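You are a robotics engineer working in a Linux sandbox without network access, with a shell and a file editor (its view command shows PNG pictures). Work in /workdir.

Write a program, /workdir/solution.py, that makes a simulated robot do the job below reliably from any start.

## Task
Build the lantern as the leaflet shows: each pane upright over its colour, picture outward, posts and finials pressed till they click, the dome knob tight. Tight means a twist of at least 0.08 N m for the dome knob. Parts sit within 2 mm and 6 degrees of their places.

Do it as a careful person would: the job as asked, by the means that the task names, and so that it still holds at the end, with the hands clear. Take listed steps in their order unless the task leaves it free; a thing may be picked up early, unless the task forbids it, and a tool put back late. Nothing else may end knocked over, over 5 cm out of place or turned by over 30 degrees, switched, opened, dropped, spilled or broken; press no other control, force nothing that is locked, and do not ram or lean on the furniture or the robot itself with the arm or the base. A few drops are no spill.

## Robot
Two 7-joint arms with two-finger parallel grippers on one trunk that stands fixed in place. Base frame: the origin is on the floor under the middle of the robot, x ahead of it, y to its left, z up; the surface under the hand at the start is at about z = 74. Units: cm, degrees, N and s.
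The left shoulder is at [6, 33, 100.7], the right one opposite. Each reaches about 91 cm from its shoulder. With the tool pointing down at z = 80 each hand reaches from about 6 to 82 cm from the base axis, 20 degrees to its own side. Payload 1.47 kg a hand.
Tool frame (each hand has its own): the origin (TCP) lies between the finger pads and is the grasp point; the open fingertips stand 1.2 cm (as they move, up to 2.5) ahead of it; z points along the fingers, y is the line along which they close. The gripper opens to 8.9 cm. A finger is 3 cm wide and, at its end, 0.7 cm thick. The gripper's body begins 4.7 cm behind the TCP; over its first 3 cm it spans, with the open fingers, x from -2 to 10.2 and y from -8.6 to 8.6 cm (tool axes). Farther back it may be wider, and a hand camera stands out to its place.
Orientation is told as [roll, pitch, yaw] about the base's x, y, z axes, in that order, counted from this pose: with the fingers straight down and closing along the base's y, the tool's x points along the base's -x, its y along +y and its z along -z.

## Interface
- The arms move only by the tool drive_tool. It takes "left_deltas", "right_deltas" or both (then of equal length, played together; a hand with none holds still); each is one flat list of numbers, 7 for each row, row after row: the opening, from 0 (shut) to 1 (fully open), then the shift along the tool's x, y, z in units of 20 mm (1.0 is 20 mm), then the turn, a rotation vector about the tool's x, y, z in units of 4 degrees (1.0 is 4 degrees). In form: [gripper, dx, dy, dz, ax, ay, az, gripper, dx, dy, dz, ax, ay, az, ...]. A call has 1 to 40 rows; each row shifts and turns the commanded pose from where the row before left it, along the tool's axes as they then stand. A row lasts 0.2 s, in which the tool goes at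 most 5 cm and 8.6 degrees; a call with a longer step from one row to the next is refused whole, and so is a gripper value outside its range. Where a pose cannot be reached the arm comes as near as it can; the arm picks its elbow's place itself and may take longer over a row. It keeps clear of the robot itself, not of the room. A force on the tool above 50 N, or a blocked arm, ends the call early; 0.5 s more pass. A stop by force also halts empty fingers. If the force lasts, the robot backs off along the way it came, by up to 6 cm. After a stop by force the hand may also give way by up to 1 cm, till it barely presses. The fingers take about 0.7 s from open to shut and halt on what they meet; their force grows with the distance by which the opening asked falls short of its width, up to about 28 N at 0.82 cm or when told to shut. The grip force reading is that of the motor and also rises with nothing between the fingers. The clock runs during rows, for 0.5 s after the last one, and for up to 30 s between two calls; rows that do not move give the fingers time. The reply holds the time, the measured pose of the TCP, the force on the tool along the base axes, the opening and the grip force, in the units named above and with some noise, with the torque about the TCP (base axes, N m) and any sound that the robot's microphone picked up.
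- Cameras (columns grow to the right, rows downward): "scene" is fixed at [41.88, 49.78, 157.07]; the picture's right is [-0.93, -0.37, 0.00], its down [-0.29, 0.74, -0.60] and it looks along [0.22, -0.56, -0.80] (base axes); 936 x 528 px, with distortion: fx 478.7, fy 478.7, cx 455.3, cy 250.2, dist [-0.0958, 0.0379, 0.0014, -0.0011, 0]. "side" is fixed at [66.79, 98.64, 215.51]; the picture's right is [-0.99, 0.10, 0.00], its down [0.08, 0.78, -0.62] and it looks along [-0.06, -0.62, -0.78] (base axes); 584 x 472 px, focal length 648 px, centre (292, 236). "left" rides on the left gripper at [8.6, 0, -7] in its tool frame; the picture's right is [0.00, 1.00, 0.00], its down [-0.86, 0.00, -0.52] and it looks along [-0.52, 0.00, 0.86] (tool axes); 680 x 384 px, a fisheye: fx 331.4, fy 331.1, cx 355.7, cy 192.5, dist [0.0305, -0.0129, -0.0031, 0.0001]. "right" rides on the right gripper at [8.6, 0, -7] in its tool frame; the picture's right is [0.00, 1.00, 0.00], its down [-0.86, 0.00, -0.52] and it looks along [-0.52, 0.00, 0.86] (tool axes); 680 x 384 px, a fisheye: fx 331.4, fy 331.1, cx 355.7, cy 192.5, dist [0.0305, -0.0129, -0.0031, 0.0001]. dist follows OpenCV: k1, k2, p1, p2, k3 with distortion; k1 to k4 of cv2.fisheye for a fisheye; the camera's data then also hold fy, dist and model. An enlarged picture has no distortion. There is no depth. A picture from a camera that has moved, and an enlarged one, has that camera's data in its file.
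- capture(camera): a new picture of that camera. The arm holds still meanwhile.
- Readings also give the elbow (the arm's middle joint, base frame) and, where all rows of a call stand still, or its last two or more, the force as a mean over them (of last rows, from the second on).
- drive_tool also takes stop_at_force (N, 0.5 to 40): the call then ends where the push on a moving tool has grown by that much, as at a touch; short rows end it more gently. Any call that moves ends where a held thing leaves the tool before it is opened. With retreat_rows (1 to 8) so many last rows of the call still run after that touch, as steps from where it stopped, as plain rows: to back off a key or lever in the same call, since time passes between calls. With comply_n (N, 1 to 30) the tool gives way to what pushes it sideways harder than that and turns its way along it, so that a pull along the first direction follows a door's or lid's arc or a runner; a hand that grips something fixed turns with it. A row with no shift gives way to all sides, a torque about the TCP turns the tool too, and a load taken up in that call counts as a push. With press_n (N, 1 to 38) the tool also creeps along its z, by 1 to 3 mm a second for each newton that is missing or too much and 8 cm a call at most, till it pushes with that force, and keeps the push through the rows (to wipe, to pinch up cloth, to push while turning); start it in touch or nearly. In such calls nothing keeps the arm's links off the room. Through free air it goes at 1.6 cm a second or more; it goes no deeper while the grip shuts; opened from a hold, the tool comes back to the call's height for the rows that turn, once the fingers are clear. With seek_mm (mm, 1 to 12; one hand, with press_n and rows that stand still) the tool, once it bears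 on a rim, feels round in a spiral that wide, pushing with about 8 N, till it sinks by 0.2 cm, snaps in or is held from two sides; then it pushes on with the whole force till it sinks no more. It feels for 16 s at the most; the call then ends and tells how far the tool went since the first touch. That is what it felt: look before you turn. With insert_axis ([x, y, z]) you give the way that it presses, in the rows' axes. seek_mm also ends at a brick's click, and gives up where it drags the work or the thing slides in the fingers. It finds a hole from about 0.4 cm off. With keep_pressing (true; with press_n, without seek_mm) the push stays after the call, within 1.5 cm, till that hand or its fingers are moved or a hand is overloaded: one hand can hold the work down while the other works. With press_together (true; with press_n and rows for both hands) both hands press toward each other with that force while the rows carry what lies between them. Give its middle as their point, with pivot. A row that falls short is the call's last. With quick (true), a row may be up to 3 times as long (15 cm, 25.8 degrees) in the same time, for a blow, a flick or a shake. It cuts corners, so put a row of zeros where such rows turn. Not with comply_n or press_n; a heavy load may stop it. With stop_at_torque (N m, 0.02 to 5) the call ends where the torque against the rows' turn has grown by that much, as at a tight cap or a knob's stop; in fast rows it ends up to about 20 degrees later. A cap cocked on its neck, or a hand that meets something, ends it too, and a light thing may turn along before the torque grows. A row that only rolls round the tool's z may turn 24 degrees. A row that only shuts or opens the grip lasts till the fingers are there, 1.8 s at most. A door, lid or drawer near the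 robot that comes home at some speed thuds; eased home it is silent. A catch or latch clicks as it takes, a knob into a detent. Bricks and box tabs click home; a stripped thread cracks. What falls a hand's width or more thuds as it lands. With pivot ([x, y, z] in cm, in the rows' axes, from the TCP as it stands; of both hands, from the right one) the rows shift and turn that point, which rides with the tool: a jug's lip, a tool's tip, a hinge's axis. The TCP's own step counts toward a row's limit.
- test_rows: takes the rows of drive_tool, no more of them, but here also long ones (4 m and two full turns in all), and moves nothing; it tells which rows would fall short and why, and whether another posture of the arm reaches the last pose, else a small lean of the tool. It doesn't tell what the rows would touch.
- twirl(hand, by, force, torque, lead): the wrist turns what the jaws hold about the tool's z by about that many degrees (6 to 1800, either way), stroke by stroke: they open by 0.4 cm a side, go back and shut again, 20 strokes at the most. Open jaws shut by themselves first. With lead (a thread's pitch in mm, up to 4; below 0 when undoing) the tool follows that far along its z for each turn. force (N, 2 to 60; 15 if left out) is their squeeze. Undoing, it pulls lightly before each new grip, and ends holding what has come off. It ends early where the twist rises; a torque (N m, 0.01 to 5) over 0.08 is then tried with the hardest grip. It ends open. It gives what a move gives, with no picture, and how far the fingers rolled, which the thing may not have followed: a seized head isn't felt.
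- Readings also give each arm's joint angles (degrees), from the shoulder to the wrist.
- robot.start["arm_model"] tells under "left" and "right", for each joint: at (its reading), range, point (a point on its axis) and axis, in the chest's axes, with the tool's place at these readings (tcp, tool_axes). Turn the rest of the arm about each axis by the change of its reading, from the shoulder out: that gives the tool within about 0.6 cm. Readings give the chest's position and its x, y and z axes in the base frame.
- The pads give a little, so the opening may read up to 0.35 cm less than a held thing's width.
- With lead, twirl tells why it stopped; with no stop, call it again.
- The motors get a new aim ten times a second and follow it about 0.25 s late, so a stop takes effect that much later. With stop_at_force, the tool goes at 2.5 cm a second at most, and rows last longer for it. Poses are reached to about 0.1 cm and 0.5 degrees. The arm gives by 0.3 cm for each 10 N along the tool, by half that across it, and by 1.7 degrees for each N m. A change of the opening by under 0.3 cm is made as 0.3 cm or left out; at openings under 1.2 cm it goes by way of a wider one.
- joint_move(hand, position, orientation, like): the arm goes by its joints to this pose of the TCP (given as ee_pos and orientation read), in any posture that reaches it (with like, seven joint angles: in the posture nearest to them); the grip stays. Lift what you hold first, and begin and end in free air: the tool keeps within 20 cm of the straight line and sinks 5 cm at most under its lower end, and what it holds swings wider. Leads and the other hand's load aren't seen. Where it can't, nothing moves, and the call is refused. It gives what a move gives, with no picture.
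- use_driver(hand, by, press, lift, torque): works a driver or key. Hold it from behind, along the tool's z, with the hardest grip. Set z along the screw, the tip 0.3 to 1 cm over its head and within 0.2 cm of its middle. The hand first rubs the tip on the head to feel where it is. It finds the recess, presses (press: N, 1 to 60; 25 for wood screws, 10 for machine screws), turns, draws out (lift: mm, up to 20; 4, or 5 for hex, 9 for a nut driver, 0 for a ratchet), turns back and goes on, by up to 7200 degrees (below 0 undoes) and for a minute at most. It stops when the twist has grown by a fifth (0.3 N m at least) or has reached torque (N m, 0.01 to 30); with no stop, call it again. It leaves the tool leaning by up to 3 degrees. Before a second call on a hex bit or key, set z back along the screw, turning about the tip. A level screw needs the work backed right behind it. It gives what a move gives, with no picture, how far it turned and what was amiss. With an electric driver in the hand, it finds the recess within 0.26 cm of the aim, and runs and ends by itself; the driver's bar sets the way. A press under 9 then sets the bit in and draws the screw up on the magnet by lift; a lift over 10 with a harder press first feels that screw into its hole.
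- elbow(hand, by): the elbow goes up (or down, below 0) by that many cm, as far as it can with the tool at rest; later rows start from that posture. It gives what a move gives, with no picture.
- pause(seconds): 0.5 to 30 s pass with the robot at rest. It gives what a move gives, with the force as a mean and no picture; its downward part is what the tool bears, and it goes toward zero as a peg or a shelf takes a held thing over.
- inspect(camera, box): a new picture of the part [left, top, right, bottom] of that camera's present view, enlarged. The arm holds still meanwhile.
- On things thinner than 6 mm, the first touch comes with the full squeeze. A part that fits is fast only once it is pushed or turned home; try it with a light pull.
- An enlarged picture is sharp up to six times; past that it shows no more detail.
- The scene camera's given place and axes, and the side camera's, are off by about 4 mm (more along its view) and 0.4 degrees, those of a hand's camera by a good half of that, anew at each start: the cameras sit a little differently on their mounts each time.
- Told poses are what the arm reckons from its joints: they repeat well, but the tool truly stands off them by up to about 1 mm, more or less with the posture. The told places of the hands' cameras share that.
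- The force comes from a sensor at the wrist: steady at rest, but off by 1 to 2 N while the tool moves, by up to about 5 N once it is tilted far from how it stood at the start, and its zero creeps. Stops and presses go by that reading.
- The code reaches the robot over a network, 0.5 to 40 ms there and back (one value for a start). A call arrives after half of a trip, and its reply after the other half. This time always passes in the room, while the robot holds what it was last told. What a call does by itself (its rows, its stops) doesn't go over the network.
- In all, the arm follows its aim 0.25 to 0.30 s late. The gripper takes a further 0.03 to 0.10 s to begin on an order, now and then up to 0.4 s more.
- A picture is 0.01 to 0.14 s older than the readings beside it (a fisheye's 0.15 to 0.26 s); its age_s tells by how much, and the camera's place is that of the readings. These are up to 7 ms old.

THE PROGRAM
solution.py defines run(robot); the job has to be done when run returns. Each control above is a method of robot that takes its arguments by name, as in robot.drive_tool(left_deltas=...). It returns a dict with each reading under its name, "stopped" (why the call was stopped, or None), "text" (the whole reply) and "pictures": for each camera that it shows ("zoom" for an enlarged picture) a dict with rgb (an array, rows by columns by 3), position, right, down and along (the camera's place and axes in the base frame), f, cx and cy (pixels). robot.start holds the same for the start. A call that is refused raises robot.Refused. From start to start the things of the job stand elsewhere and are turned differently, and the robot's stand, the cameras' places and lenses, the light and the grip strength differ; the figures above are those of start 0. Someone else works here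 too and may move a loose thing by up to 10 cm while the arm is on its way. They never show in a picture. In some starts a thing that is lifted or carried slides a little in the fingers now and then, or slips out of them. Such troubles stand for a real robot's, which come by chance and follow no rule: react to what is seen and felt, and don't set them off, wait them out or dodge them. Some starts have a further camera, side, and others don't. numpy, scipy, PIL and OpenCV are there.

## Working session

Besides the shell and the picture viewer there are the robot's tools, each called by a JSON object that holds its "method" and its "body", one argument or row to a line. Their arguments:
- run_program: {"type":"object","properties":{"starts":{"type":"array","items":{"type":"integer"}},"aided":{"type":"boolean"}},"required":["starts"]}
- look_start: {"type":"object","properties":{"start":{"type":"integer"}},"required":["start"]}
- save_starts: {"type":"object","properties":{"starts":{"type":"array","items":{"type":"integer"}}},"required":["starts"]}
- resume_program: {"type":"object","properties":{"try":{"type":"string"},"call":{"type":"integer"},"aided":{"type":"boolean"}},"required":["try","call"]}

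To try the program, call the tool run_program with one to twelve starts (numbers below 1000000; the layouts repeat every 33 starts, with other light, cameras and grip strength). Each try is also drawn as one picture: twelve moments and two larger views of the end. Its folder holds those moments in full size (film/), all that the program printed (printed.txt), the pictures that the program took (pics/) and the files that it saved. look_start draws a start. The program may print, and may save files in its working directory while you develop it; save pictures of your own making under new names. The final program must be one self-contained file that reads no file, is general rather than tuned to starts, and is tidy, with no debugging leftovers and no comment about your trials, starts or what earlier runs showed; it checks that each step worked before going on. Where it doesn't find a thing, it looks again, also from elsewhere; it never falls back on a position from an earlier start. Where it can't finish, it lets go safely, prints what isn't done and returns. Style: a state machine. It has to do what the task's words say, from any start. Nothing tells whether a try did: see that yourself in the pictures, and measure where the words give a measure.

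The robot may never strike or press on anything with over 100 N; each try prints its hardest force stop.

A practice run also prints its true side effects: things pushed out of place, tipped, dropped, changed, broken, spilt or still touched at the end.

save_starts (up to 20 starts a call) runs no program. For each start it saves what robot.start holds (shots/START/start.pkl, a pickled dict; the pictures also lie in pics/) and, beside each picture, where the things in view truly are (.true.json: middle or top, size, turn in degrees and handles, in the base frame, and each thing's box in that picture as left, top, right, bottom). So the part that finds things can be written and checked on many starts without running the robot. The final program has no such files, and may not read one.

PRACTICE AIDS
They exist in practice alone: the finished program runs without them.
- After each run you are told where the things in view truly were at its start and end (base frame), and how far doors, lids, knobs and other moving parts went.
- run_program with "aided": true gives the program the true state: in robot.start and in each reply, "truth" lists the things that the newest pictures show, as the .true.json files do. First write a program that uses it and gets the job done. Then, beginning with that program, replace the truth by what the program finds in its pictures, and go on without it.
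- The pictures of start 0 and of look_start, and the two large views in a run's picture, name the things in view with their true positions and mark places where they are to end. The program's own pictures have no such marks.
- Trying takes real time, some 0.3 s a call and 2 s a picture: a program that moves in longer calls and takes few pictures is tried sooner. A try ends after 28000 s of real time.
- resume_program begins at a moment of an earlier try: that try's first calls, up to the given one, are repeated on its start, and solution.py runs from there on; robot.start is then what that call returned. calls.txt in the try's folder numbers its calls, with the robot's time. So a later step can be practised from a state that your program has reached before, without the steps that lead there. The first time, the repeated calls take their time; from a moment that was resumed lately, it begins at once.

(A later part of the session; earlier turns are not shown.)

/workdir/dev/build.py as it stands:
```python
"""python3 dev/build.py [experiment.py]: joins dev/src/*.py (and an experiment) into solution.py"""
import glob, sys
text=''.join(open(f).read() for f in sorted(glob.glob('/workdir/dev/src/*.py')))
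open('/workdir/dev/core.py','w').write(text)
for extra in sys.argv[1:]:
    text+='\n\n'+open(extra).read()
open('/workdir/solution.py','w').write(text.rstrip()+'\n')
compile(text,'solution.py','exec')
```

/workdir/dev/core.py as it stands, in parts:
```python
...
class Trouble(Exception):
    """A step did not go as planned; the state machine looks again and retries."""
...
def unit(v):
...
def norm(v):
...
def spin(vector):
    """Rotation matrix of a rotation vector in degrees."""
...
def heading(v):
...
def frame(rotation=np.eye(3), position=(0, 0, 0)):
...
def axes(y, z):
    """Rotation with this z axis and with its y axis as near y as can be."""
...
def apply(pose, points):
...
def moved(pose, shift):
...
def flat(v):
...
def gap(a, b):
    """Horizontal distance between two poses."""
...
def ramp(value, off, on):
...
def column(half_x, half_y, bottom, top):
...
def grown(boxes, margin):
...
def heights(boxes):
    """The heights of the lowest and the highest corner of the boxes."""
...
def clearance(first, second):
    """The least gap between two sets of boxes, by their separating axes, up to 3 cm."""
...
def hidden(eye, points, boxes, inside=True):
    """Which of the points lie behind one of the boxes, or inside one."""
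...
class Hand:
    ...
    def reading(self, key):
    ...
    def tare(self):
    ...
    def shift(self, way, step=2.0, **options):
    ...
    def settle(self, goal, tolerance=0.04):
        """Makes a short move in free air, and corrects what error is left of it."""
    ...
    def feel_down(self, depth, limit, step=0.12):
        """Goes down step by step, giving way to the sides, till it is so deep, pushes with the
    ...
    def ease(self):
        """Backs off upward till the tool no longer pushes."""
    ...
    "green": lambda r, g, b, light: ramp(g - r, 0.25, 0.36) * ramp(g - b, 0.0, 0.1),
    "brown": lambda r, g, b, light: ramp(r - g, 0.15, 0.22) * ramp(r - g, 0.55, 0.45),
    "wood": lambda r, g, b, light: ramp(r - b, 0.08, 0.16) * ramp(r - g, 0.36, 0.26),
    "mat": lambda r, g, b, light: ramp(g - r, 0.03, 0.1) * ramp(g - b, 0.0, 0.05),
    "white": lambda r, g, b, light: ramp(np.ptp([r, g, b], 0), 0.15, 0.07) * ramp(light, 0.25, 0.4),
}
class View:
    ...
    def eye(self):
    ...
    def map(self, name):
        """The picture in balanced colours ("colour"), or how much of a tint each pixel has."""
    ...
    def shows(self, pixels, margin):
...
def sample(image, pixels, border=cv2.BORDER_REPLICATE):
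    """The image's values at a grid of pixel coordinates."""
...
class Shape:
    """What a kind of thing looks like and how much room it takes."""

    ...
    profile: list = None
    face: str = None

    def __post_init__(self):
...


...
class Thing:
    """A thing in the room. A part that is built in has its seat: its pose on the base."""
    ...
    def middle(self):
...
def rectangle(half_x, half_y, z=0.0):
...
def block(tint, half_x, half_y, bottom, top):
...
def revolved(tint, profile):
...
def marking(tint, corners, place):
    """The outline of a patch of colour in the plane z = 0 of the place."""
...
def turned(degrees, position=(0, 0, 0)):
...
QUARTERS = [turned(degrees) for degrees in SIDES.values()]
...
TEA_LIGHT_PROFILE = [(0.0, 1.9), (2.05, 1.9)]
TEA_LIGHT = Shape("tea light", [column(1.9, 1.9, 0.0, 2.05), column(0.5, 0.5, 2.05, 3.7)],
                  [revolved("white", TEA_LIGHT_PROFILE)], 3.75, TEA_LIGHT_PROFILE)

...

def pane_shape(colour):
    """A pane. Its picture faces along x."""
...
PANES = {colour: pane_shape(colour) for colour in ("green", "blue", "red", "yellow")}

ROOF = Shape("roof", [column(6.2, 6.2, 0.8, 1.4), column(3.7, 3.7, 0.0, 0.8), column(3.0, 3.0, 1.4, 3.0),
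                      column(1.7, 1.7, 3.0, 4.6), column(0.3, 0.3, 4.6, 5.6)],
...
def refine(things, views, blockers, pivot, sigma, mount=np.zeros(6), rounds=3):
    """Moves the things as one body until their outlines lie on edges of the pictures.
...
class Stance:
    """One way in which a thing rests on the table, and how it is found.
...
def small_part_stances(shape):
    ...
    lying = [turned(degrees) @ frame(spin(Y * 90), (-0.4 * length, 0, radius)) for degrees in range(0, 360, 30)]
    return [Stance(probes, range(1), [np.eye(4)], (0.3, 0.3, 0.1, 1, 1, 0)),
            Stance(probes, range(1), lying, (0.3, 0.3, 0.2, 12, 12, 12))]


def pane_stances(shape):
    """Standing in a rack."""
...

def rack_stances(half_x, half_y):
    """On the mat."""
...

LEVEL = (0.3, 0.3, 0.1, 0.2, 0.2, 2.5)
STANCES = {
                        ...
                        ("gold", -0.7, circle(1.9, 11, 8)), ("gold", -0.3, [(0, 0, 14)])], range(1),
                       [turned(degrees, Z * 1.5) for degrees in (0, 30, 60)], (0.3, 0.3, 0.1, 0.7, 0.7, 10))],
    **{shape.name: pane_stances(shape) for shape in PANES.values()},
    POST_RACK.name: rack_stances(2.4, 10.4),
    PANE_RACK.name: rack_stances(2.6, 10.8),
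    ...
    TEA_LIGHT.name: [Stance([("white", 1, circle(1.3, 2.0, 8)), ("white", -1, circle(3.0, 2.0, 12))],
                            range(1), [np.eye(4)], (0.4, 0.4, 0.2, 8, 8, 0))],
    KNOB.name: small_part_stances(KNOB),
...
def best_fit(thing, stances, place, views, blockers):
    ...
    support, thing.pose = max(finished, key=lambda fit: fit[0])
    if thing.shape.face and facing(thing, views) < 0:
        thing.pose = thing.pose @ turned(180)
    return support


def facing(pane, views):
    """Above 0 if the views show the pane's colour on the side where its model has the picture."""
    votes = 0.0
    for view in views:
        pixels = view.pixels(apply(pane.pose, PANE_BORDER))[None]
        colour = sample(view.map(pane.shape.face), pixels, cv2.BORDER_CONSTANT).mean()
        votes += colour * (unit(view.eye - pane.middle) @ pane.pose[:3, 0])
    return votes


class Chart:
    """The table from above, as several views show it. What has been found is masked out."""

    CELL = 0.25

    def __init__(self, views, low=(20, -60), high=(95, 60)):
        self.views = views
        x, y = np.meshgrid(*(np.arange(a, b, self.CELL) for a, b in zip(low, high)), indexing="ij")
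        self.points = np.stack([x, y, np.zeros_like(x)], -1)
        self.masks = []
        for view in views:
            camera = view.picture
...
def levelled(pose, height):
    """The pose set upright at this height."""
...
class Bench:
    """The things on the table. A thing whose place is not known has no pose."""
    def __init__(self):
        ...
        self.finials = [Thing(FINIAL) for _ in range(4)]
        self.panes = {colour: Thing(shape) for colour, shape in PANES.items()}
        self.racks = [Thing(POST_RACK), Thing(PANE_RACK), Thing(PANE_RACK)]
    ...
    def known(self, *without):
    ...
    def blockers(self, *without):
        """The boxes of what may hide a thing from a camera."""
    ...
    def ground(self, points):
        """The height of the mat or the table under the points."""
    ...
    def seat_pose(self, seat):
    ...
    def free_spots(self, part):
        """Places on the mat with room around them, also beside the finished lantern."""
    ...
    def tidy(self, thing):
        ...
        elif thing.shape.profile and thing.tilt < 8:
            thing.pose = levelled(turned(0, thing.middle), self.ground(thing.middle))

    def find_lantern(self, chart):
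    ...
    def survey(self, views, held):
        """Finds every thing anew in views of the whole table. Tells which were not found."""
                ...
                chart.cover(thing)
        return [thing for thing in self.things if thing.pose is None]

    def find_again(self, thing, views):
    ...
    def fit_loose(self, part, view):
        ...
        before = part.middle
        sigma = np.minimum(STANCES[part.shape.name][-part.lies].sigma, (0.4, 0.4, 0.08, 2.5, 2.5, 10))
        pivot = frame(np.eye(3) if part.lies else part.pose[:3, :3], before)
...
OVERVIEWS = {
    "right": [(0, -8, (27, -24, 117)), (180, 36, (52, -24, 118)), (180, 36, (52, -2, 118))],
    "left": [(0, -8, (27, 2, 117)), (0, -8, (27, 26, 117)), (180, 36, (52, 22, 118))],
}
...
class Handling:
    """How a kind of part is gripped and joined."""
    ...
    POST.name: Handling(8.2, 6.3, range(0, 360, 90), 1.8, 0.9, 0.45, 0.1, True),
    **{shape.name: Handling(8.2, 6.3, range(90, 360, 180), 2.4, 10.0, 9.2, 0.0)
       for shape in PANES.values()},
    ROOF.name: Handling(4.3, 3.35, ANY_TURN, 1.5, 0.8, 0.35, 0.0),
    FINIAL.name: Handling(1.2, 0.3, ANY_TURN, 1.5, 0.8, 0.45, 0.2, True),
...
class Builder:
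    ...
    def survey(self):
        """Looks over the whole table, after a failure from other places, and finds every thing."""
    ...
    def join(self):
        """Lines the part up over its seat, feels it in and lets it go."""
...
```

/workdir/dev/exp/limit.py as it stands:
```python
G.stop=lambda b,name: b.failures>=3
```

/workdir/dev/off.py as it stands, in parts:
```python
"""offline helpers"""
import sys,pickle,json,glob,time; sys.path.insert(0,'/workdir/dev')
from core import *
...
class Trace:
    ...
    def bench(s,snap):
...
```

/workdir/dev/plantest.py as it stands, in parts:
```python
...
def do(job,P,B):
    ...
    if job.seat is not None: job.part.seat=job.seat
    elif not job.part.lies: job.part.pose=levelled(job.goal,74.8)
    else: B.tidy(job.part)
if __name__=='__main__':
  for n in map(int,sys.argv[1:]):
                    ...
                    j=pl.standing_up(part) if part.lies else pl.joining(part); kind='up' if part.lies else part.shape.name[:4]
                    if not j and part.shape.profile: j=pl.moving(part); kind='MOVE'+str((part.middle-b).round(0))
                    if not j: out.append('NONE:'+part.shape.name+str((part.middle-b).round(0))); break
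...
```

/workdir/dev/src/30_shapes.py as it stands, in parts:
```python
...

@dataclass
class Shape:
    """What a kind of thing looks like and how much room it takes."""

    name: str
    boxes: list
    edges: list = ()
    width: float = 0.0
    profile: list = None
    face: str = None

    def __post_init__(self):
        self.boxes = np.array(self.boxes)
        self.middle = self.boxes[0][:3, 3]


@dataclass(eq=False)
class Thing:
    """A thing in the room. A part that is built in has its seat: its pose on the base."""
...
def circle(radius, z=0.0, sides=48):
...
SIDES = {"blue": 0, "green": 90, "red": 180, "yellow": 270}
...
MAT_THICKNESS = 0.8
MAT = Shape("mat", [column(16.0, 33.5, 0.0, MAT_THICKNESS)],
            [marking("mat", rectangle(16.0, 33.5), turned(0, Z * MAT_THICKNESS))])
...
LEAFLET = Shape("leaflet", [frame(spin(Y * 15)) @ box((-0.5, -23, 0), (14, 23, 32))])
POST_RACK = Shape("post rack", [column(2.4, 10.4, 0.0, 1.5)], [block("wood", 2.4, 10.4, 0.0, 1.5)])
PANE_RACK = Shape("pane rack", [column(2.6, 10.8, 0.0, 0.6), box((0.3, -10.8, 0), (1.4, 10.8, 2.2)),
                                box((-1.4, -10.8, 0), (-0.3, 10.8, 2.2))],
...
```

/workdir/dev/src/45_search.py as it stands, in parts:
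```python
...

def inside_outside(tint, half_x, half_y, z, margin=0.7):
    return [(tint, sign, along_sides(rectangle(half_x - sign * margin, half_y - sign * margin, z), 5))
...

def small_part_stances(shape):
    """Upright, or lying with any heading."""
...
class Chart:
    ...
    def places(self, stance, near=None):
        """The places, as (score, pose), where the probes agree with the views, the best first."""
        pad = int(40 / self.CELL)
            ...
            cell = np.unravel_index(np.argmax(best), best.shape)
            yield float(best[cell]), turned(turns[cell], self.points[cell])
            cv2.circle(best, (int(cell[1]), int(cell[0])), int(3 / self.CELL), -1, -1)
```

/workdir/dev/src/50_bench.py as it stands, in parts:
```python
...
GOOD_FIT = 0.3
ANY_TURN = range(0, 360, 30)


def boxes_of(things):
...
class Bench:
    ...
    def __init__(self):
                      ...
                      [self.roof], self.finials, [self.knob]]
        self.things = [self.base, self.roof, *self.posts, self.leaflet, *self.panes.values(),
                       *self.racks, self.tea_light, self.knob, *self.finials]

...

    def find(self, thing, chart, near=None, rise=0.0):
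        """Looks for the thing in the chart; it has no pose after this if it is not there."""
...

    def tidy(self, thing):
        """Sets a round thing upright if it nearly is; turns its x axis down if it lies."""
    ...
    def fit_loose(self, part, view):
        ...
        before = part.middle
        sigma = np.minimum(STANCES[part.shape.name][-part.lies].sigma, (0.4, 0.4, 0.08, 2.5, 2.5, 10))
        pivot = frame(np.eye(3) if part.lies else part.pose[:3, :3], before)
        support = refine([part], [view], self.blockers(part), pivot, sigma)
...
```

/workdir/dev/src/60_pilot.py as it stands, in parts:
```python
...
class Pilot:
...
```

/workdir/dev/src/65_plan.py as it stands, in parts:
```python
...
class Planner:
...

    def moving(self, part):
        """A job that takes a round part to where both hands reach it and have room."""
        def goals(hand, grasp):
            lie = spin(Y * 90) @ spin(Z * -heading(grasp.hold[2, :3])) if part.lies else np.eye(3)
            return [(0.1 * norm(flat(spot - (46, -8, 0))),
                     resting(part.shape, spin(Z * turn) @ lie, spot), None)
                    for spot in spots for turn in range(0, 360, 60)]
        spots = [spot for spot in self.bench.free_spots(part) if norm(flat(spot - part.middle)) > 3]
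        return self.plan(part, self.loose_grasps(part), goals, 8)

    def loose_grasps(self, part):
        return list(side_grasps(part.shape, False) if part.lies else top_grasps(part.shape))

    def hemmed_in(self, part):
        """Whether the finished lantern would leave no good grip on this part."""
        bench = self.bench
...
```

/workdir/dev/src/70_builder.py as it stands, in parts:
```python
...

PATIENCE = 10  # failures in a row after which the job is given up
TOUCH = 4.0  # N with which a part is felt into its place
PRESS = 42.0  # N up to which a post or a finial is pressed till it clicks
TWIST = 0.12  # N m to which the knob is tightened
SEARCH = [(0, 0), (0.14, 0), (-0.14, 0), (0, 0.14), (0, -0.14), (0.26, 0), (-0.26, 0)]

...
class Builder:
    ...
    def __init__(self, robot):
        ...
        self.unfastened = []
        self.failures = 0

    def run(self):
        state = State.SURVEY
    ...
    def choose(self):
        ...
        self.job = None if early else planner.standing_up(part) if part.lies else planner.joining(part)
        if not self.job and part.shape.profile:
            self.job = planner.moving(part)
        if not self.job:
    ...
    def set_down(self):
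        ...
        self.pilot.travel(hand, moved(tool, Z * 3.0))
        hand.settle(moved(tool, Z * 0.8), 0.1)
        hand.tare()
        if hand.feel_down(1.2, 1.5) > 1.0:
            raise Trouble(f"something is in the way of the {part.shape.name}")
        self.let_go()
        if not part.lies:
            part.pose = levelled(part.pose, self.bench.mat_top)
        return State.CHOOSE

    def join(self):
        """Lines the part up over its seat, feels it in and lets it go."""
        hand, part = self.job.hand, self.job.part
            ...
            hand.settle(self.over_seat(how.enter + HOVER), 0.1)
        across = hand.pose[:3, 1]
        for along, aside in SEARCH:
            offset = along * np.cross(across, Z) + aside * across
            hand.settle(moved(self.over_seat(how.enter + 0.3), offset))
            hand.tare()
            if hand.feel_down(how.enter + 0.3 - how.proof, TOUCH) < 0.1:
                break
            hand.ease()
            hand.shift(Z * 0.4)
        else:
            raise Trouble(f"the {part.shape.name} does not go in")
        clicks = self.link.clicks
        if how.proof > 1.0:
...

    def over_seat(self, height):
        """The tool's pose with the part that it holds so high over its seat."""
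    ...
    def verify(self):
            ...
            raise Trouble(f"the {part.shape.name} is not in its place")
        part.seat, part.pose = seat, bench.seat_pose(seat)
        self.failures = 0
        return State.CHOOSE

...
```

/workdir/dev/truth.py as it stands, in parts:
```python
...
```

View /workdir/view/a.png

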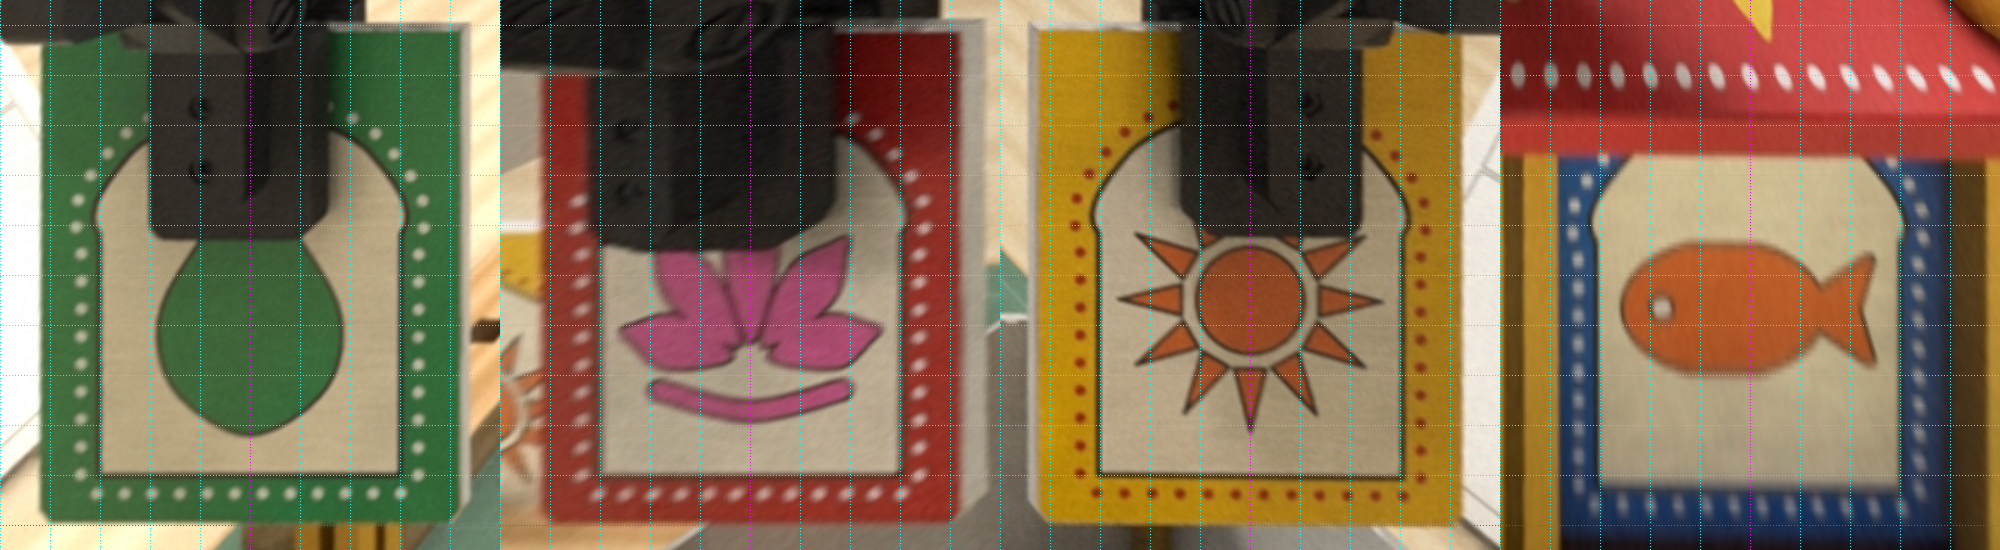

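```bash
cd /workdir; python3 - <<'E'
def sub(p,*pairs):
    s=open(p).read()
    for a,b in zip(pairs[::2],pairs[1::2]):
        assert s.count(a)==1,(p,a,s.count(a)); s=s.replace(a,b)
    open(p,'w').write(s)
import inspect
open('/workdir/dev/edit.py','w').write('''def sub(p,*pairs):
    p=p if '/' in p else '/workdir/dev/src/'+p
    s=open(p).read()
    for a,b in zip(pairs[::2],pairs[1::2]):
        assert s.count(a)==1,(p,a,s.count(a)); s=s.replace(a,b)
    open(p,'w').write(s)
def between(p,a,b,new):
    """replaces from the start of a up to the start of b"""
    p=p if '/' in p else '/workdir/dev/src/'+p
    s=open(p).read(); assert s.count(a)==1,(a,s.count(a)); i=s.index(a); j=len(s) if b is None else s.index(b,i)
    open(p,'w').write(s[:i]+new+s[j:])
''')
E
python3 - <<'E'
import sys; sys.path.insert(0,'/workdir/dev')
from edit import *
sub('20_view.py','''    "brown": lambda r, g, b, light: ramp(r - g, 0.15, 0.22) * ramp(r - g, 0.55, 0.45),
''','',
'''    "white": lambda''','''    "pale": lambda r, g, b, light: (ramp(np.ptp([r, g, b], 0), 0.3, 0.2) * ramp(g - r, 0.1, 0.04)
                                    * ramp(light, 0.15, 0.25)),
    "white": lambda''')
sub('30_shapes.py','''    face: str = None
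''','','''[revolved("white", TEA_LIGHT_PROFILE)]''','''[revolved("pale", TEA_LIGHT_PROFILE)]''')
between('30_shapes.py','def pane_shape(colour):','ROOF = Shape(','''def pane_edges():
    """The outline of a pane, and those of its four narrow faces."""
    end = frame(np.column_stack([X, -Z, Y]), (0, 4.25, 4.95))
    return [block(None, 0.15, 4.25, 0.0, 9.9),
            *(marking("pale", rectangle(0.15, half), flip @ place) for flip in FLIPS[::2]
              for half, place in ((4.25, turned(0, Z * 9.9)), (4.95, end)))]


# A pane's picture faces along x. Its border has the pane's colour, the field within is cream.
FLIPS = [frame(spin(axis * 180), Z * 4.95) @ turned(0, -Z * 4.95) for axis in (0 * X, Z, X, Y)]
PANE = Shape("pane", [column(0.15, 4.25, 0.0, 9.9)], pane_edges(), 0.3)
PANE_BORDER = [(0.15, side * y, z) for side in (-1, 1)
               for y, z in ((3.9, 3.5), (3.9, 6.5), (2.7, 8.4), (2.2, 8.7), (3.4, 9.0))]
PANE_FIELD = [(0.15, side * y, z) for side in (-1, 1) for y, z in ((2.5, 1.5), (2.0, 1.4), (2.2, 6.6))]
PANE_HUES = {"green": (-0.5, 0.85, -0.35), "blue": (-0.65, -0.1, 0.75), "red": (0.8, -0.45, -0.35),
             "yellow": (0.5, 0.3, -0.8)}

''')
between('45_search.py','def pane_stances(shape):','def rack_stances','''def pane_stances():
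    """Standing in a rack, where its white upper edge shows."""
    edge = np.array([(0, y, 10.5) for y in np.linspace(-3.9, 3.9, 9)])
    around = [*(edge + 0.9 * X), *(edge - 0.9 * X), *[(0, y, 10.5) for y in (-5.2, -4.8, 4.8, 5.2)]]
    return [Stance([("white", 1.5, edge), ("white", -2.0, around)], range(0, 180, 4),
                   [turned(0, Z * 0.6)], (0.3, 0.3, 0.02, 0.3, 2, 3))]


''')
sub('45_search.py','''    **{shape.name: pane_stances(shape) for shape in PANES.values()},
''','''    PANE.name: pane_stances(),
''','LEVEL = (0.3, 0.3, 0.1, 0.2, 0.2, 2.5)','LEVEL = (0.3, 0.3, 0.02, 0.2, 0.2, 2.5)',
'(0.3, 0.3, 0.1, 0.7, 0.7, 10)','(0.3, 0.3, 0.02, 0.7, 0.7, 10)',
'(0.4, 0.4, 0.2, 8, 8, 0)','(0.4, 0.4, 0.4, 8, 8, 0)','(0.3, 0.3, 0.1, 1, 1, 0)','(0.3, 0.3, 0.3, 1, 1, 0)','(0.3, 0.3, 0.2, 12, 12, 12)','(0.3, 0.3, 0.3, 12, 12, 12)')
between('45_search.py','    if thing.shape.face and facing','class Chart:','''    return support


def read_picture(pane, views, blockers):
    """Turns the pane's pose the way round that its picture shows. Tells how clearly the views show
    that, and the hue of the picture's border."""
    signs = np.repeat([1, -1], [len(PANE_BORDER), len(PANE_FIELD)])
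    readings = []
    for pose in pane.pose @ FLIPS:
        points, clearness, hue = apply(pose, PANE_BORDER + PANE_FIELD), 0.0, np.zeros(3)
        for view in views:
            pixels = view.pixels(points)
            colours = sample(view.map("colour"), pixels[None])[0]
            hues = colours / (colours.sum(1, keepdims=True) + 1e-6) - (0.355, 0.34, 0.305)
            weights = (max(0.0, unit(view.eye - pane.middle) @ pose[:3, 0]) * view.shows(pixels, 2)
                       * ~hidden(view.eye, points, np.concatenate([view.fingers, blockers])))
            clearness += weights @ (signs * ramp(np.linalg.norm(hues, axis=1), 0.05, 0.1) - signs / 2)
            hue += (weights * (signs > 0)) @ hues
        readings.append((clearness, hue, pose))
    clearness, hue, pane.pose = max(readings, key=lambda reading: reading[0])
    return clearness, hue


''')
sub('50_bench.py','''self.panes = {colour: Thing(shape) for colour, shape in PANES.items()}''','''self.panes = {colour: Thing(PANE) for colour in PANE_HUES}''',
'''        return [thing for thing in self.things if thing.pose is None]
''','''        self.tell_panes_apart(views, held)
        return [thing for thing in self.things if thing.pose is None]

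    def tell_panes_apart(self, views, held):
        """Deals the poses of the loose panes out to the colours that their pictures have."""
        loose = {colour: pane for colour, pane in self.panes.items()
                 if pane.seat is None and pane not in held}
        hues = [np.zeros(3) if pane.pose is None else read_picture(pane, views, self.blockers(pane))[1]
                for pane in loose.values()]
        order = max(itertools.permutations(loose), key=lambda colours: sum(
            hue @ PANE_HUES[colour] for hue, colour in zip(hues, colours)))
        for colour, pose in zip(order, [pane.pose for pane in loose.values()]):
            loose[colour].pose = pose
''',
'''            thing.pose = levelled(turned(0, thing.middle), self.ground(thing.middle))
''','''            height = min(self.table.pose[2, 3], self.mat_top, key=lambda z: abs(z - origin[2]))
            thing.pose = levelled(turned(0, thing.middle), height)
''','(0.4, 0.4, 0.08, 2.5, 2.5, 10)','(0.4, 0.4, 0.05, 2.5, 2.5, 10)')
sub('65_plan.py','''    **{shape.name: Handling(8.2, 6.3, range(90, 360, 180), 2.4, 10.0, 9.2, 0.0)
       for shape in PANES.values()},
''','''    PANE.name: Handling(8.2, 6.3, range(90, 360, 180), 2.4, 10.0, 9.2, 0.0),
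''')
sub('60_pilot.py','(27, -24, 117)','(24, -24, 116)','(27, 2, 117)','(24, 2, 116)','(27, 26, 117)','(24, 26, 116)')
E
python3 dev/build.py; cat > /tmp/sv.py <<'E'
"""replays the first survey of runs and compares with the truth"""
import sys; sys.path.insert(0,'/workdir/dev')
from off import *
import core
from truth import truth
def first_survey(folder):
    T=Trace(folder); last=[i for i,v in enumerate(T.views) if 'after' in v][0]
    B0=T.bench(T.views[last]['after']); views=[T.view(i) for i in range(last+1) if 'model' in T.views[i]['data']][-6:]
    B=Bench(); B.table.pose=B0.table.pose; tr={}
    for v in T.views[:last+1]:
        if v['snap']['truth']:
            for x in v['snap']['truth']: tr[x['name'],tuple(np.round(x['centre']))]=x
    return B,views,list(tr.values())
if __name__=='__main__':
  for f in sys.argv[1:]:
    B,views,tr=first_survey(f); out=[]
    if not hasattr(core,'_bf'): core._bf=core.best_fit; core._rp=core.read_picture
    def bf(th,*a):
        s=core._bf(th,*a); out.append(f'{th.shape.name[:4]}{s:.2f}'); return s
    def rp(*a):
        r=core._rp(*a); out.append(f'read {r[0]:.1f} {r[1].round(1)}'); return r
    core.best_fit=bf; core.read_picture=rp
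    t=time.time(); miss=B.survey(views,[]); print(f,f'{time.time()-t:.0f}s',[m.shape.name for m in miss],' '.join(out))
    print('   ',[(c,p.middle.round(2).tolist(),round(heading(p.pose[:3,0])),round(p.tilt)) for c,p in B.panes.items() if p.pose is not None])
    errs=[]
    for th in B.known():
        c=apply(th.pose,Z*np.mean(heights(th.shape.boxes))); x=min(tr,key=lambda x:norm(c-x['centre']),default=None)
        if x: errs.append(f"{th.shape.name[:4]}{(c-x['centre']).round(1).tolist()}".replace(' ',''))
    print('   ',' '.join(errs))
E
python3 /tmp/sv.py runs/022_start200 runs/023_start30?
```

```text
runs/022_start200 13s ['pane'] mat0.66 base0.84 roof0.78 post0.81 post0.74 post0.74 post0.79 pane0.45 pane0.46 pane0.45 pane0.13 pane0.12 pane0.19 post0.67 pane0.78 pane0.71 tea 0.54 dome0.86 fini0.85 fini0.87 fini0.81 fini0.81 read 4.9 [-0.6  1.  -0.4] read 8.8 [-2.7 -0.5  3.2] read 5.7 [ 1.9 -0.8 -1.1]
    [('green', [42.8, 12.3, 80.29], 179, 1), ('blue', [58.72, 12.24, 80.24], -180, 3), ('red', [42.56, 22.61, 80.28], 178, 3)]
    base[0.0,-0.0,-0.1] roof[0.1,-0.1,0.1] post[0.0,-0.0,-0.0] post[0.0,-0.0,-0.0] post[0.1,-0.0,-0.0] post[0.1,0.0,0.0] leaf[12.2,11.2,6.8] pane[-0.0,0.0,-0.0] pane[-0.1,-0.1,-0.1] pane[-0.2,-0.1,-0.0] post[0.2,-0.1,-0.0] pane[0.0,0.1,-0.0] pane[0.3,-5.1,-4.4] tea[-0.1,-0.0,0.1] dome[0.0,0.0,0.2] fini[0.0,-0.1,0.2] fini[0.0,-0.0,0.2] fini[-0.0,-0.0,0.3] fini[0.0,-0.0,0.1]
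runs/023_start300 15s ['pane', 'pane'] mat0.68 base0.86 roof0.77 post0.81 post0.78 post0.78 post0.77 pane0.49 pane0.49 pane0.11 pane0.15 pane0.11 pane0.11 pane0.15 pane0.11 post0.71 pane0.72 pane0.71 tea 0.64 dome0.87 fini0.87 fini0.84 fini0.81 fini0.74 read 5.1 [-0.6  1.  -0.4] read 8.6 [-2.8 -0.5  3.3]
    [('green', [42.81, 17.35, 80.31], 180, 1), ('blue', [58.73, 17.3, 80.24], -179, 3)]
    base[0.0,-0.0,-0.1] roof[0.1,-0.1,0.2] post[0.1,0.0,-0.0] post[0.1,0.0,-0.0] post[0.1,0.1,0.0] post[0.0,0.0,0.0] leaf[4.9,-4.6,11.0] pane[0.0,0.0,0.0] pane[-0.1,0.0,-0.1] post[0.2,-0.1,-0.0] pane[0.3,-5.1,-4.4] pane[0.0,0.1,0.0] tea[0.0,0.0,-0.0] dome[0.0,0.0,0.2] fini[-0.0,-0.0,0.2] fini[-0.0,0.0,0.2] fini[-0.0,-0.0,0.2] fini[-0.0,-0.1,0.2]
runs/023_start305 13s ['pane', 'pane'] mat0.65 base0.87 roof0.77 post0.76 post0.69 post0.72 post0.80 pane0.49 pane0.14 pane0.10 pane0.48 pane0.14 pane0.10 pane0.10 pane0.14 pane0.10 pane0.10 post0.76 pane0.70 pane0.73 tea 0.80 dome0.86 fini0.89 fini0.89 fini0.88 fini0.82 read 1.6 [ 0.1  0.  -0.1] read 8.6 [-2.5 -0.5  3. ]
    [('blue', [53.78, 12.28, 80.26], 180, 1), ('yellow', [38.14, 12.26, 80.39], 0, 174)]
    base[-0.0,-0.0,0.0] roof[-0.1,-0.2,0.2] post[-0.0,-0.1,0.0] post[-0.0,-0.1,0.0] post[-0.0,-0.0,0.1] post[0.0,-0.1,0.1] leaf[11.5,8.2,6.9] pane[-0.0,-0.0,-0.0] pane[0.3,-0.0,0.1] post[0.0,-0.1,0.1] pane[0.1,0.0,0.1] pane[-0.0,0.0,0.1] tea[0.0,0.0,0.1] dome[-0.0,-0.1,0.2] fini[-0.0,-0.1,0.2] fini[0.0,-0.0,0.2] fini[0.0,-0.0,0.1] fini[0.1,1.3,0.3]
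runs/023_start307 14s ['pane'] mat0.70 base0.86 roof0.77 post0.75 post0.72 post0.80 post0.76 pane0.48 pane0.52 pane0.07 pane0.08 pane0.49 pane0.07 pane0.08 pane0.10 post0.74 pane0.79 pane0.71 tea 0.64 dome0.86 fini0.88 fini0.81 fini0.86 fini0.80 read 2.9 [-0.2  0.5 -0.4] read 8.6 [-2.6 -0.5  3.1] read 1.9 [ 0.7 -0.3 -0.4]
    [('green', [37.73, 17.37, 80.29], 180, 0), ('blue', [53.82, 17.34, 80.2], 180, 1), ('red', [38.04, 27.68, 80.28], -179, 5)]
    base[0.0,0.0,-0.1] roof[0.1,-0.1,0.1] post[0.1,-0.1,-0.1] post[0.1,-0.0,-0.0] post[0.2,-0.0,-0.0] post[0.1,0.0,-0.0] leaf[8.6,-7.2,11.1] pane[-0.1,0.1,-0.0] pane[0.0,0.0,-0.1] pane[0.2,-0.0,-0.0] post[0.1,-0.0,-0.0] pane[-0.0,0.1,-0.0] pane[0.1,0.1,0.0] tea[-0.0,0.0,-0.1] dome[0.0,0.0,0.0] fini[0.0,0.0,0.1] fini[0.1,0.0,0.0] fini[0.0,-0.0,-0.0] fini[0.1,-0.0,-0.1]
```

```bash
cd /workdir; python3 - <<'E'
import sys; sys.path.insert(0,'/workdir/dev')
from edit import *
between('45_search.py','@dataclass\nclass Stance:','def inside_outside','''@dataclass
class Stance:
    """One way in which a thing rests on the table, and how it is found.

    Probes are (tint, weight, points) around the place where it rests; a weight below 0 asks for
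    the tint's absence. They are tried at each of the turns. Starts are the poses over that place
    from which the fit sets out, each with the spreads of a shift and a turn in the thing's axes.
    """

    probes: list
    turns: range
    starts: list


''')
between('45_search.py','def small_part_stances','def read_picture','''def small_part_stance(shape):
    """Upright, or lying with any heading."""
    radius, length = shape.width / 2, shape.profile[-1][0]
    lying = frame(spin(Y * 90), (-0.4 * length, 0, radius))
    return Stance([("gold", 1, circle(0.6 * radius, 1.1 * radius, 8)),
                   ("gold", -1, circle(2.3 * radius, 1.1 * radius, 12))], range(1),
                  [(np.eye(4), (0.3, 0.3, 0.3, 1, 1, 0)),
                   *((turned(degrees) @ lying, (0.3, 0.3, 0.3, 12, 12, 0)) for degrees in ANY_TURN)])


def rack_stance(half_x, half_y):
    """On the mat."""
    (_, _, inside), (_, _, outside) = inside_outside("wood", half_x, half_y, 1.0)
    return Stance([("wood", 0.5, inside), ("mat", -1.5, inside), ("mat", 1, outside)],
                  range(0, 180, 4), LEVEL)


ANY_TURN = range(0, 360, 30)
LEVEL = [(np.eye(4), (0.3, 0.3, 0.02, 0.2, 0.2, 2.5))]
IN_SLOT = (0.15, 0.5, 0.02, 0.3, 2, 1.5)
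STANCES = {
    MAT.name: [Stance(inside_outside("mat", 16.0, 33.5, MAT_THICKNESS), range(-12, 13, 2),
                      [(np.eye(4), (0.5, 0.5, 0, 0, 0, 1))])],
    BASE.name: [Stance([(tint, 0.25, apply(turned(side), [(5.5, y, 2.0) for y in (-3, -1, 1, 3)]))
                        for tint, side in SIDES.items()], range(0, 360, 5), LEVEL)],
    ROOF.name: [Stance(inside_outside("red", 6.1, 6.1, 1.4), range(0, 90, 5), LEVEL)],
    POST.name: [Stance([("gold", 1, [(0, 0, z) for z in (3, 5, 7, 9, 11)]),
                        ("gold", -0.7, circle(1.9, 11, 8)), ("gold", -0.3, [(0, 0, 14)])], range(1),
                       [(turned(degrees, Z * 1.5), (0.3, 0.3, 0.02, 0.7, 0.7, 10))
                        for degrees in (0, 30, 60)])],
    PANE.name: [],
    POST_RACK.name: [rack_stance(2.4, 10.4)],
    PANE_RACK.name: [rack_stance(2.6, 10.8)],
    LEAFLET.name: [Stance([("white", sign, [(sign * x, y, 0) for x in (0.5, 1.5) for y in range(-23, 24, 2)])
                           for sign in (1, -1)], range(-40, 41, 2), LEVEL)],
    TEA_LIGHT.name: [Stance([("white", 1, circle(1.3, 2.0, 8)), ("white", -1, circle(3.0, 2.0, 12))],
                            range(1), [(np.eye(4), (0.4, 0.4, 0.4, 8, 8, 0))])],
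    KNOB.name: [small_part_stance(KNOB)],
    FINIAL.name: [small_part_stance(FINIAL)],
}


def best_fit(thing, starts, views, blockers):
    """Fits the thing from each of the starts, a pose and its spreads, and keeps the best fit."""
    for rounds in (1, 3):
        fits = []
        for thing.pose, sigma in starts:
            pivot = frame(thing.pose[:3, :3], thing.middle)
            support = refine([thing], views, blockers, pivot, sigma, rounds=rounds)
            fits.append((support, thing.pose, sigma))
        fits.sort(key=lambda fit: -fit[0])
        starts = [fit[1:] for fit in fits[:3]]
    support, thing.pose, _ = fits[0]
    return support


''')
between('50_bench.py','    def find(self, thing, chart','    def tidy(','''    def slots(self, pane):
        """Poses in the racks at which the pane would not meet another one."""
        others = boxes_of(other for other in self.known(pane) if other.shape is PANE)
        poses = [rack.pose @ turned(0, (0, y, 0.6)) for rack in self.racks[1:] if rack.pose is not None
                 for y in np.linspace(-5.4, 5.4, 10)]
        return [pose for pose in poses if clearance(grown(pose @ PANE.boxes, 0.6), others) > 0]

    def guesses(self, thing, chart, near):
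        """For each place where the thing may be, the starts of a fit; the likeliest place first."""
        if thing.shape is PANE and self.slots(thing):
            yield [(pose, IN_SLOT) for pose in self.slots(thing)]
        for stance in STANCES[thing.shape.name]:
            for place in itertools.islice(chart.places(stance, near), 3):
                yield [(place @ start, sigma) for start, sigma in stance.starts]

    def find(self, thing, chart, near=None, rise=0.0):
        """Looks for the thing in the chart; it has no pose after this if it is not there."""
        chart.points[..., 2] = rise + (self.table.pose[2, 3] if thing is self.mat
                                       else self.ground(chart.points))
        for starts in self.guesses(thing, chart, near):
            support = best_fit(thing, starts, chart.views, self.blockers(thing))
            if support > GOOD_FIT or not thing.shape.edges:
                self.tidy(thing)
                return True
        thing.pose = None
        return False

''')
sub('50_bench.py','ANY_TURN = range(0, 360, 30)\n','',
'''self.leaflet, *self.panes.values(),
                       *self.racks, self.tea_light''','''self.leaflet, *self.racks,
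                       *self.panes.values(), self.tea_light''',
'''        sigma = np.minimum(STANCES[part.shape.name][-part.lies].sigma, (0.4, 0.4, 0.08, 2.5, 2.5, 10))
''','''        sigma = (0.35, 0.35, 0.05, 2.5, 2.5, 5) if part.shape.profile else (0.3, 0.3, 0.05, 1, 1.5, 3)
'''.replace('',''),
'(0.4, 0.4, 0.05, 2.5, 2.5, 10)','XX') if False else None
sub('50_bench.py','ANY_TURN = range(0, 360, 30)\n','',
'''self.leaflet, *self.panes.values(),
                       *self.racks, self.tea_light''','''self.leaflet, *self.racks,
                       *self.panes.values(), self.tea_light''',
'''        sigma = np.minimum(STANCES[part.shape.name][-part.lies].sigma, (0.4, 0.4, 0.05, 2.5, 2.5, 10))
        pivot = frame(np.eye(3) if part.lies else part.pose[:3, :3], before)
        support = refine([part], [view], self.blockers(part), pivot, sigma)
''','''        lean = 2.5 if part.lies or part.shape in (PANE, TEA_LIGHT) else 0.7
        support = refine([part], [view], self.blockers(part), turned(0, before),
                         (0.35, 0.35, 0.05, lean, lean, 6))
''')
sub('45_search.py','yield float(best[cell]), turned(turns[cell], self.points[cell])','yield turned(turns[cell], self.points[cell])','The places, as (score, pose), where','The poses at which')
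sub('30_shapes.py','@dataclass\nclass Shape','@dataclass(eq=False)\nclass Shape')
sub('60_pilot.py','''    "left": [(0, -8, (24, 2, 116)), (0, -8, (24, 26, 116)), (180, 36, (52, 22, 118))],''','''    "left": [(0, -8, (24, 0, 116)), (0, -8, (20, 16, 108)), (0, -8, (24, 30, 116)),
             (180, 36, (52, 22, 118))],''')
E
python3 dev/build.py; sed -i 's/\[-6:\]/[-7:]/' /tmp/sv.py; python3 /tmp/sv.py runs/022_start200 runs/023_start30?
```

```text
runs/022_start200 17s [] mat0.66 base0.84 roof0.78 post0.81 post0.74 post0.74 post0.79 leaf0.00 post0.67 pane0.67 pane0.70 pane0.52 pane0.50 pane0.49 pane0.46 tea 0.55 dome0.86 fini0.85 fini0.87 fini0.80 fini0.81 read 5.9 [-0.6  0.9 -0.3] read 5.6 [ 1.7 -0.7 -1. ] read 9.4 [-2.8 -0.5  3.3] read 10.4 [ 2.7  1.1 -3.8]
    [('green', [42.97, 12.32, 80.46], 180, 4), ('blue', [58.76, 12.28, 80.38], -180, 4), ('red', [42.84, 22.69, 80.44], 180, 2), ('yellow', [58.71, 22.67, 80.33], -180, 3)]
    base[0.0,-0.0,-0.1] roof[0.1,-0.1,0.1] post[0.0,-0.0,-0.0] post[0.0,-0.0,-0.0] post[0.1,-0.0,-0.0] post[0.1,0.0,0.0] leaf[12.2,11.2,6.8] post[0.2,-0.1,-0.0] pane[0.0,0.1,0.1] pane[0.3,-5.1,-4.4] pane[0.2,0.0,0.2] pane[-0.0,-0.0,0.1] pane[0.0,-0.0,0.1] pane[-0.1,-0.0,0.0] tea[-0.1,-0.0,0.1] dome[0.0,0.0,0.2] fini[0.0,-0.1,0.2] fini[0.0,-0.0,0.2] fini[-0.0,-0.0,0.3] fini[0.0,0.0,0.1]
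runs/023_start300 14s [] mat0.68 base0.86 roof0.77 post0.81 post0.78 post0.78 post0.77 leaf0.00 post0.71 pane0.71 pane0.66 pane0.55 pane0.51 pane0.52 pane0.48 tea 0.64 dome0.87 fini0.87 fini0.84 fini0.81 fini0.74 read 6.5 [-0.6  1.  -0.4] read 5.2 [ 1.6 -0.7 -0.9] read 8.6 [-2.8 -0.5  3.3] read 10.2 [ 2.7  1.  -3.7]
    [('green', [42.89, 17.32, 80.41], -180, 2), ('blue', [58.69, 17.31, 80.34], -180, 3), ('red', [42.93, 27.67, 80.41], -180, 3), ('yellow', [58.72, 27.65, 80.36], -180, 3)]
    base[0.0,-0.0,-0.1] roof[0.1,-0.1,0.2] post[0.1,0.0,-0.0] post[0.1,0.0,-0.0] post[0.1,0.1,0.0] post[0.0,0.0,0.0] leaf[4.9,-4.6,11.0] post[0.2,-0.1,-0.0] pane[0.3,-5.1,-4.4] pane[0.0,0.1,0.1] pane[0.1,0.0,0.1] pane[-0.1,0.0,0.0] pane[0.1,-0.0,0.1] pane[-0.1,-0.0,0.1] tea[0.0,0.0,-0.0] dome[0.0,0.0,0.2] fini[-0.0,-0.0,0.2] fini[-0.0,0.0,0.2] fini[-0.0,-0.0,0.2] fini[-0.0,-0.0,0.2]
runs/023_start305 13s [] mat0.65 base0.87 roof0.77 post0.76 post0.69 post0.72 post0.81 leaf0.00 post0.76 pane0.67 pane0.70 pane0.52 pane0.51 pane0.51 pane0.52 tea 0.80 dome0.86 fini0.89 fini0.89 fini0.88 fini0.82 read 2.3 [ 0.7 -0.3 -0.4] read 2.6 [-0.1  0.4 -0.3] read 11.1 [-2.4 -0.4  2.8] read 8.5 [ 2.3  0.9 -3.2]
    [('green', [37.85, 12.28, 80.44], 180, 2), ('blue', [53.91, 12.31, 80.38], -179, 4), ('red', [37.98, 22.61, 80.39], -180, 4), ('yellow', [53.78, 22.71, 80.41], -180, 2)]
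    base[-0.0,-0.0,0.0] roof[-0.1,-0.2,0.2] post[-0.0,-0.1,0.0] post[-0.0,-0.1,0.0] post[-0.0,-0.0,0.1] post[0.0,-0.1,0.1] leaf[11.5,8.2,6.9] post[0.0,-0.1,0.1] pane[0.0,0.0,0.1] pane[-0.0,0.0,0.1] pane[0.1,-0.0,0.1] pane[0.1,0.0,0.1] pane[0.2,-0.1,0.1] pane[-0.0,0.0,0.1] tea[0.0,0.0,0.1] dome[-0.0,-0.1,0.2] fini[-0.0,-0.1,0.2] fini[0.0,-0.0,0.2] fini[0.0,-0.0,0.1] fini[0.1,1.3,0.3]
runs/023_start307 15s [] mat0.70 base0.86 roof0.77 post0.75 post0.72 post0.80 post0.76 leaf0.00 post0.74 pane0.68 pane0.70 pane0.57 pane0.55 pane0.55 pane0.53 tea 0.64 dome0.86 fini0.88 fini0.81 fini0.86 fini0.80 read 8.6 [-2.7 -0.5  3.1] read 3.5 [-0.2  0.5 -0.3] read 8.5 [ 2.3  0.9 -3.3] read 3.4 [ 0.8 -0.3 -0.5]
    [('green', [37.86, 17.37, 80.33], -180, 2), ('blue', [53.85, 17.34, 80.27], -180, 2), ('red', [37.86, 27.74, 80.37], 180, 2), ('yellow', [53.77, 27.75, 80.3], 180, 1)]
    base[0.0,0.0,-0.1] roof[0.1,-0.1,0.1] post[0.1,-0.1,-0.1] post[0.1,-0.0,-0.0] post[0.2,-0.0,-0.0] post[0.1,0.0,-0.0] leaf[8.6,-7.2,11.1] post[0.1,-0.0,-0.0] pane[0.0,0.1,-0.0] pane[-0.0,0.1,0.0] pane[0.1,0.1,0.0] pane[0.0,0.0,-0.0] pane[0.1,0.0,0.1] pane[-0.0,0.0,0.0] tea[-0.0,0.0,-0.1] dome[0.0,0.0,0.0] fini[0.0,-0.0,0.1] fini[0.1,0.0,0.0] fini[0.0,-0.0,-0.0] fini[0.1,-0.0,-0.1]
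```

```bash
cd /workdir; python3 - <<'E'
import sys; sys.path.insert(0,'/workdir/dev')
from edit import *
between('65_plan.py','    def moving(self, part):','    def loose_grasps','''    def moving(self, part):
        """A job that takes a part to where both hands reach it and have room."""
        def goals(hand, grasp):
            if part.shape is PANE:
                poses = [slot @ half for slot in self.bench.slots(part) for half in QUARTERS[::2]]
            else:
                lie = spin(Y * 90) @ spin(Z * -heading(grasp.hold[2, :3])) if part.lies else np.eye(3)
                poses = [resting(part.shape, spin(Z * turn) @ lie, spot)
                         for spot in spots for turn in range(0, 360, 60)]
            return [(0.1 * norm(flat(pose[:3, 3] - (46, -8, 0))), pose, None) for pose in poses
                    if gap(pose, part.pose) > 3]
        spots = self.bench.free_spots(part)
        return self.plan(part, self.loose_grasps(part), goals, 8)

''')
sub('70_builder.py','''        if not self.job and part.shape.profile:
            self.job = planner.moving(part)''','''        if not self.job and (part.shape.profile or part.shape is PANE):
            self.job = planner.moving(part)''',
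'''        hand.settle(moved(tool, Z * 0.8), 0.1)
        hand.tare()
        if hand.feel_down(1.2, 1.5) > 1.0:
''','''        if part.shape is PANE:
            self.feel_in(tool, 1.6, 0.8)
        else:
            hand.settle(moved(tool, Z * 0.8), 0.1)
            hand.tare()
        if hand.feel_down(1.2, 1.5) > 1.0:
''','''        if not part.lies:
            part.pose = levelled(part.pose, self.bench.mat_top)
''','''        if not part.lies:
            part.pose = levelled(part.pose, self.job.goal[2, 3] if part.shape is PANE else self.bench.mat_top)
''',
'''        across = hand.pose[:3, 1]
        for along, aside in SEARCH:
            offset = along * np.cross(across, Z) + aside * across
            hand.settle(moved(self.over_seat(how.enter + 0.3), offset))
            hand.tare()
            if hand.feel_down(how.enter + 0.3 - how.proof, TOUCH) < 0.1:
                break
            hand.ease()
            hand.shift(Z * 0.4)
        else:
            raise Trouble(f"the {part.shape.name} does not go in")
''','''        self.feel_in(self.over_seat(0.0), how.enter, how.proof)
''',
'''    def over_seat(self, height):''','''    def feel_in(self, home, enter, proof):
        """Lowers the part from over the height at which it enters to that at which it surely is
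        in, both counted from the tool's pose at home. If it is stopped, it tries a little aside."""
        hand, across = self.job.hand, home[:3, 1]
        for along, aside in SEARCH:
            hand.settle(moved(home, along * np.cross(across, Z) + aside * across + Z * (enter + 0.3)))
            hand.tare()
            if hand.feel_down(enter + 0.3 - proof, TOUCH) < 0.1:
                return
            hand.ease()
            hand.shift(Z * 0.4)
        raise Trouble(f"the {hand.part.shape.name} does not go in")

    def over_seat(self, height):''',
'''SEARCH = [(0, 0), (0.14, 0), (-0.14, 0), (0, 0.14), (0, -0.14), (0.26, 0), (-0.26, 0)]''',
'''SEARCH = [(0, 0), (-0.14, 0), (0.14, 0), (0, 0.14), (0, -0.14), (-0.26, 0), (0.26, 0), (0, 0.26),
          (0, -0.26)]''')
sub('/workdir/dev/plantest.py',"if not j and part.shape.profile: j=pl.moving","if not j and (part.shape.profile or part.shape is PANE): j=pl.moving",
"elif not job.part.lies: job.part.pose=levelled(job.goal,74.8)","elif job.part.shape is PANE: pass\n    elif not job.part.lies: job.part.pose=levelled(job.goal,74.8)")
E
python3 dev/build.py; (python3 dev/plantest.py 13 17 &  python3 dev/plantest.py 23 29; wait)
```

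```text
13 [64. -4.] 7s 77 clear[-10.   3.]R[0°/-101>0°/120 c0.6][-16.  -4.] postR[10°/-90>10°/180 c1.2] press10 MOVE[ 5. 16.  6.]L[0°/90>0°/-90 c0.0] paneR[10°/-90>10°/-90 c1.2] paneL[20°/90>20°/180 c2.4] finiR[10°/165>10°/180 c1.2] press10 press10 MOVE[-14. -35.   0.]R[0°/-94>0°/90 c2.6] MOVE[-16.  -5.   1.]R[0°/-180>0°/120 c0.6]
23 [64. -9.] 9s 74 clear[ 9. -8.]R[0°/81>0°/120 c1.6][-16.   1.] clear[13.  2.]R[10°/-161>10°/180 c1.7][-15.   5.] press10 MOVE[ 5. 16.  6.]L[0°/90>0°/-90 c0.0] paneL[20°/90>20°/180 c2.4] finiR[10°/135>10°/180 c1.2] press10 MOVE[-21. -24.   0.]R[26°/29>0°/-60 c2.9]
17 [64. -9.] 8s 73 press10 MOVE[ 5. 16.  6.]L[0°/90>0°/-90 c0.0] paneL[20°/90>20°/180 c2.4] upR[0°/-33>69°/75 c1.4] finiR[10°/135>10°/180 c1.2] press10 MOVE[-15.  -6.   1.]L[0°/-157>0°/-120 c0.6]
29 [64. -4.] 8s 71 clear[-10.  -7.]R[0°/120>0°/-0 c0.6][-16.  -5.] postR[10°/-90>10°/180 c1.2] press10 MOVE[ 5. 16.  6.]L[0°/90>0°/-90 c0.0] paneR[10°/-90>10°/-90 c1.2] paneL[20°/90>20°/180 c2.4] finiR[10°/180>10°/180 c1.2] press10 MOVE[-16.  -5.   1.]R[0°/-180>0°/-60 c0.6] press10 upR[10°/-79>69°/75 c3.2]
```

```bash
cd /workdir; python3 - <<'E'
import sys; sys.path.insert(0,'/workdir/dev')
from edit import *
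sub('70_builder.py','''PATIENCE = 10  # failures in a row after which the job is given up
''','''PATIENCE = 10  # failures in a row after which the job is given up
DETOURS = 8  # how often parts may be set down in a row before that counts as a failure
''','''        self.failures = 0

    def run(self):''','''        self.failures = self.detours = 0

    def run(self):''',
'''        self.let_go()
        if not part.lies:
            part.pose = levelled(part.pose, self.job.goal[2, 3] if part.shape is PANE else self.bench.mat_top)
''','''        self.let_go()
        if not part.lies:
            part.pose = levelled(part.pose, self.job.goal[2, 3] if part.shape is PANE else self.bench.mat_top)
        self.detours += 1
        if self.detours > DETOURS:
            raise Trouble(f"the {part.shape.name} does not come to rest where it can be built in")
''','''        part.seat, part.pose = seat, bench.seat_pose(seat)
        self.failures = 0
''','''        part.seat, part.pose = seat, bench.seat_pose(seat)
        self.failures = self.detours = 0
''')
E
python3 dev/build.py dev/exp/trace.py dev/exp/limit.py
```

```text
(no output)
```

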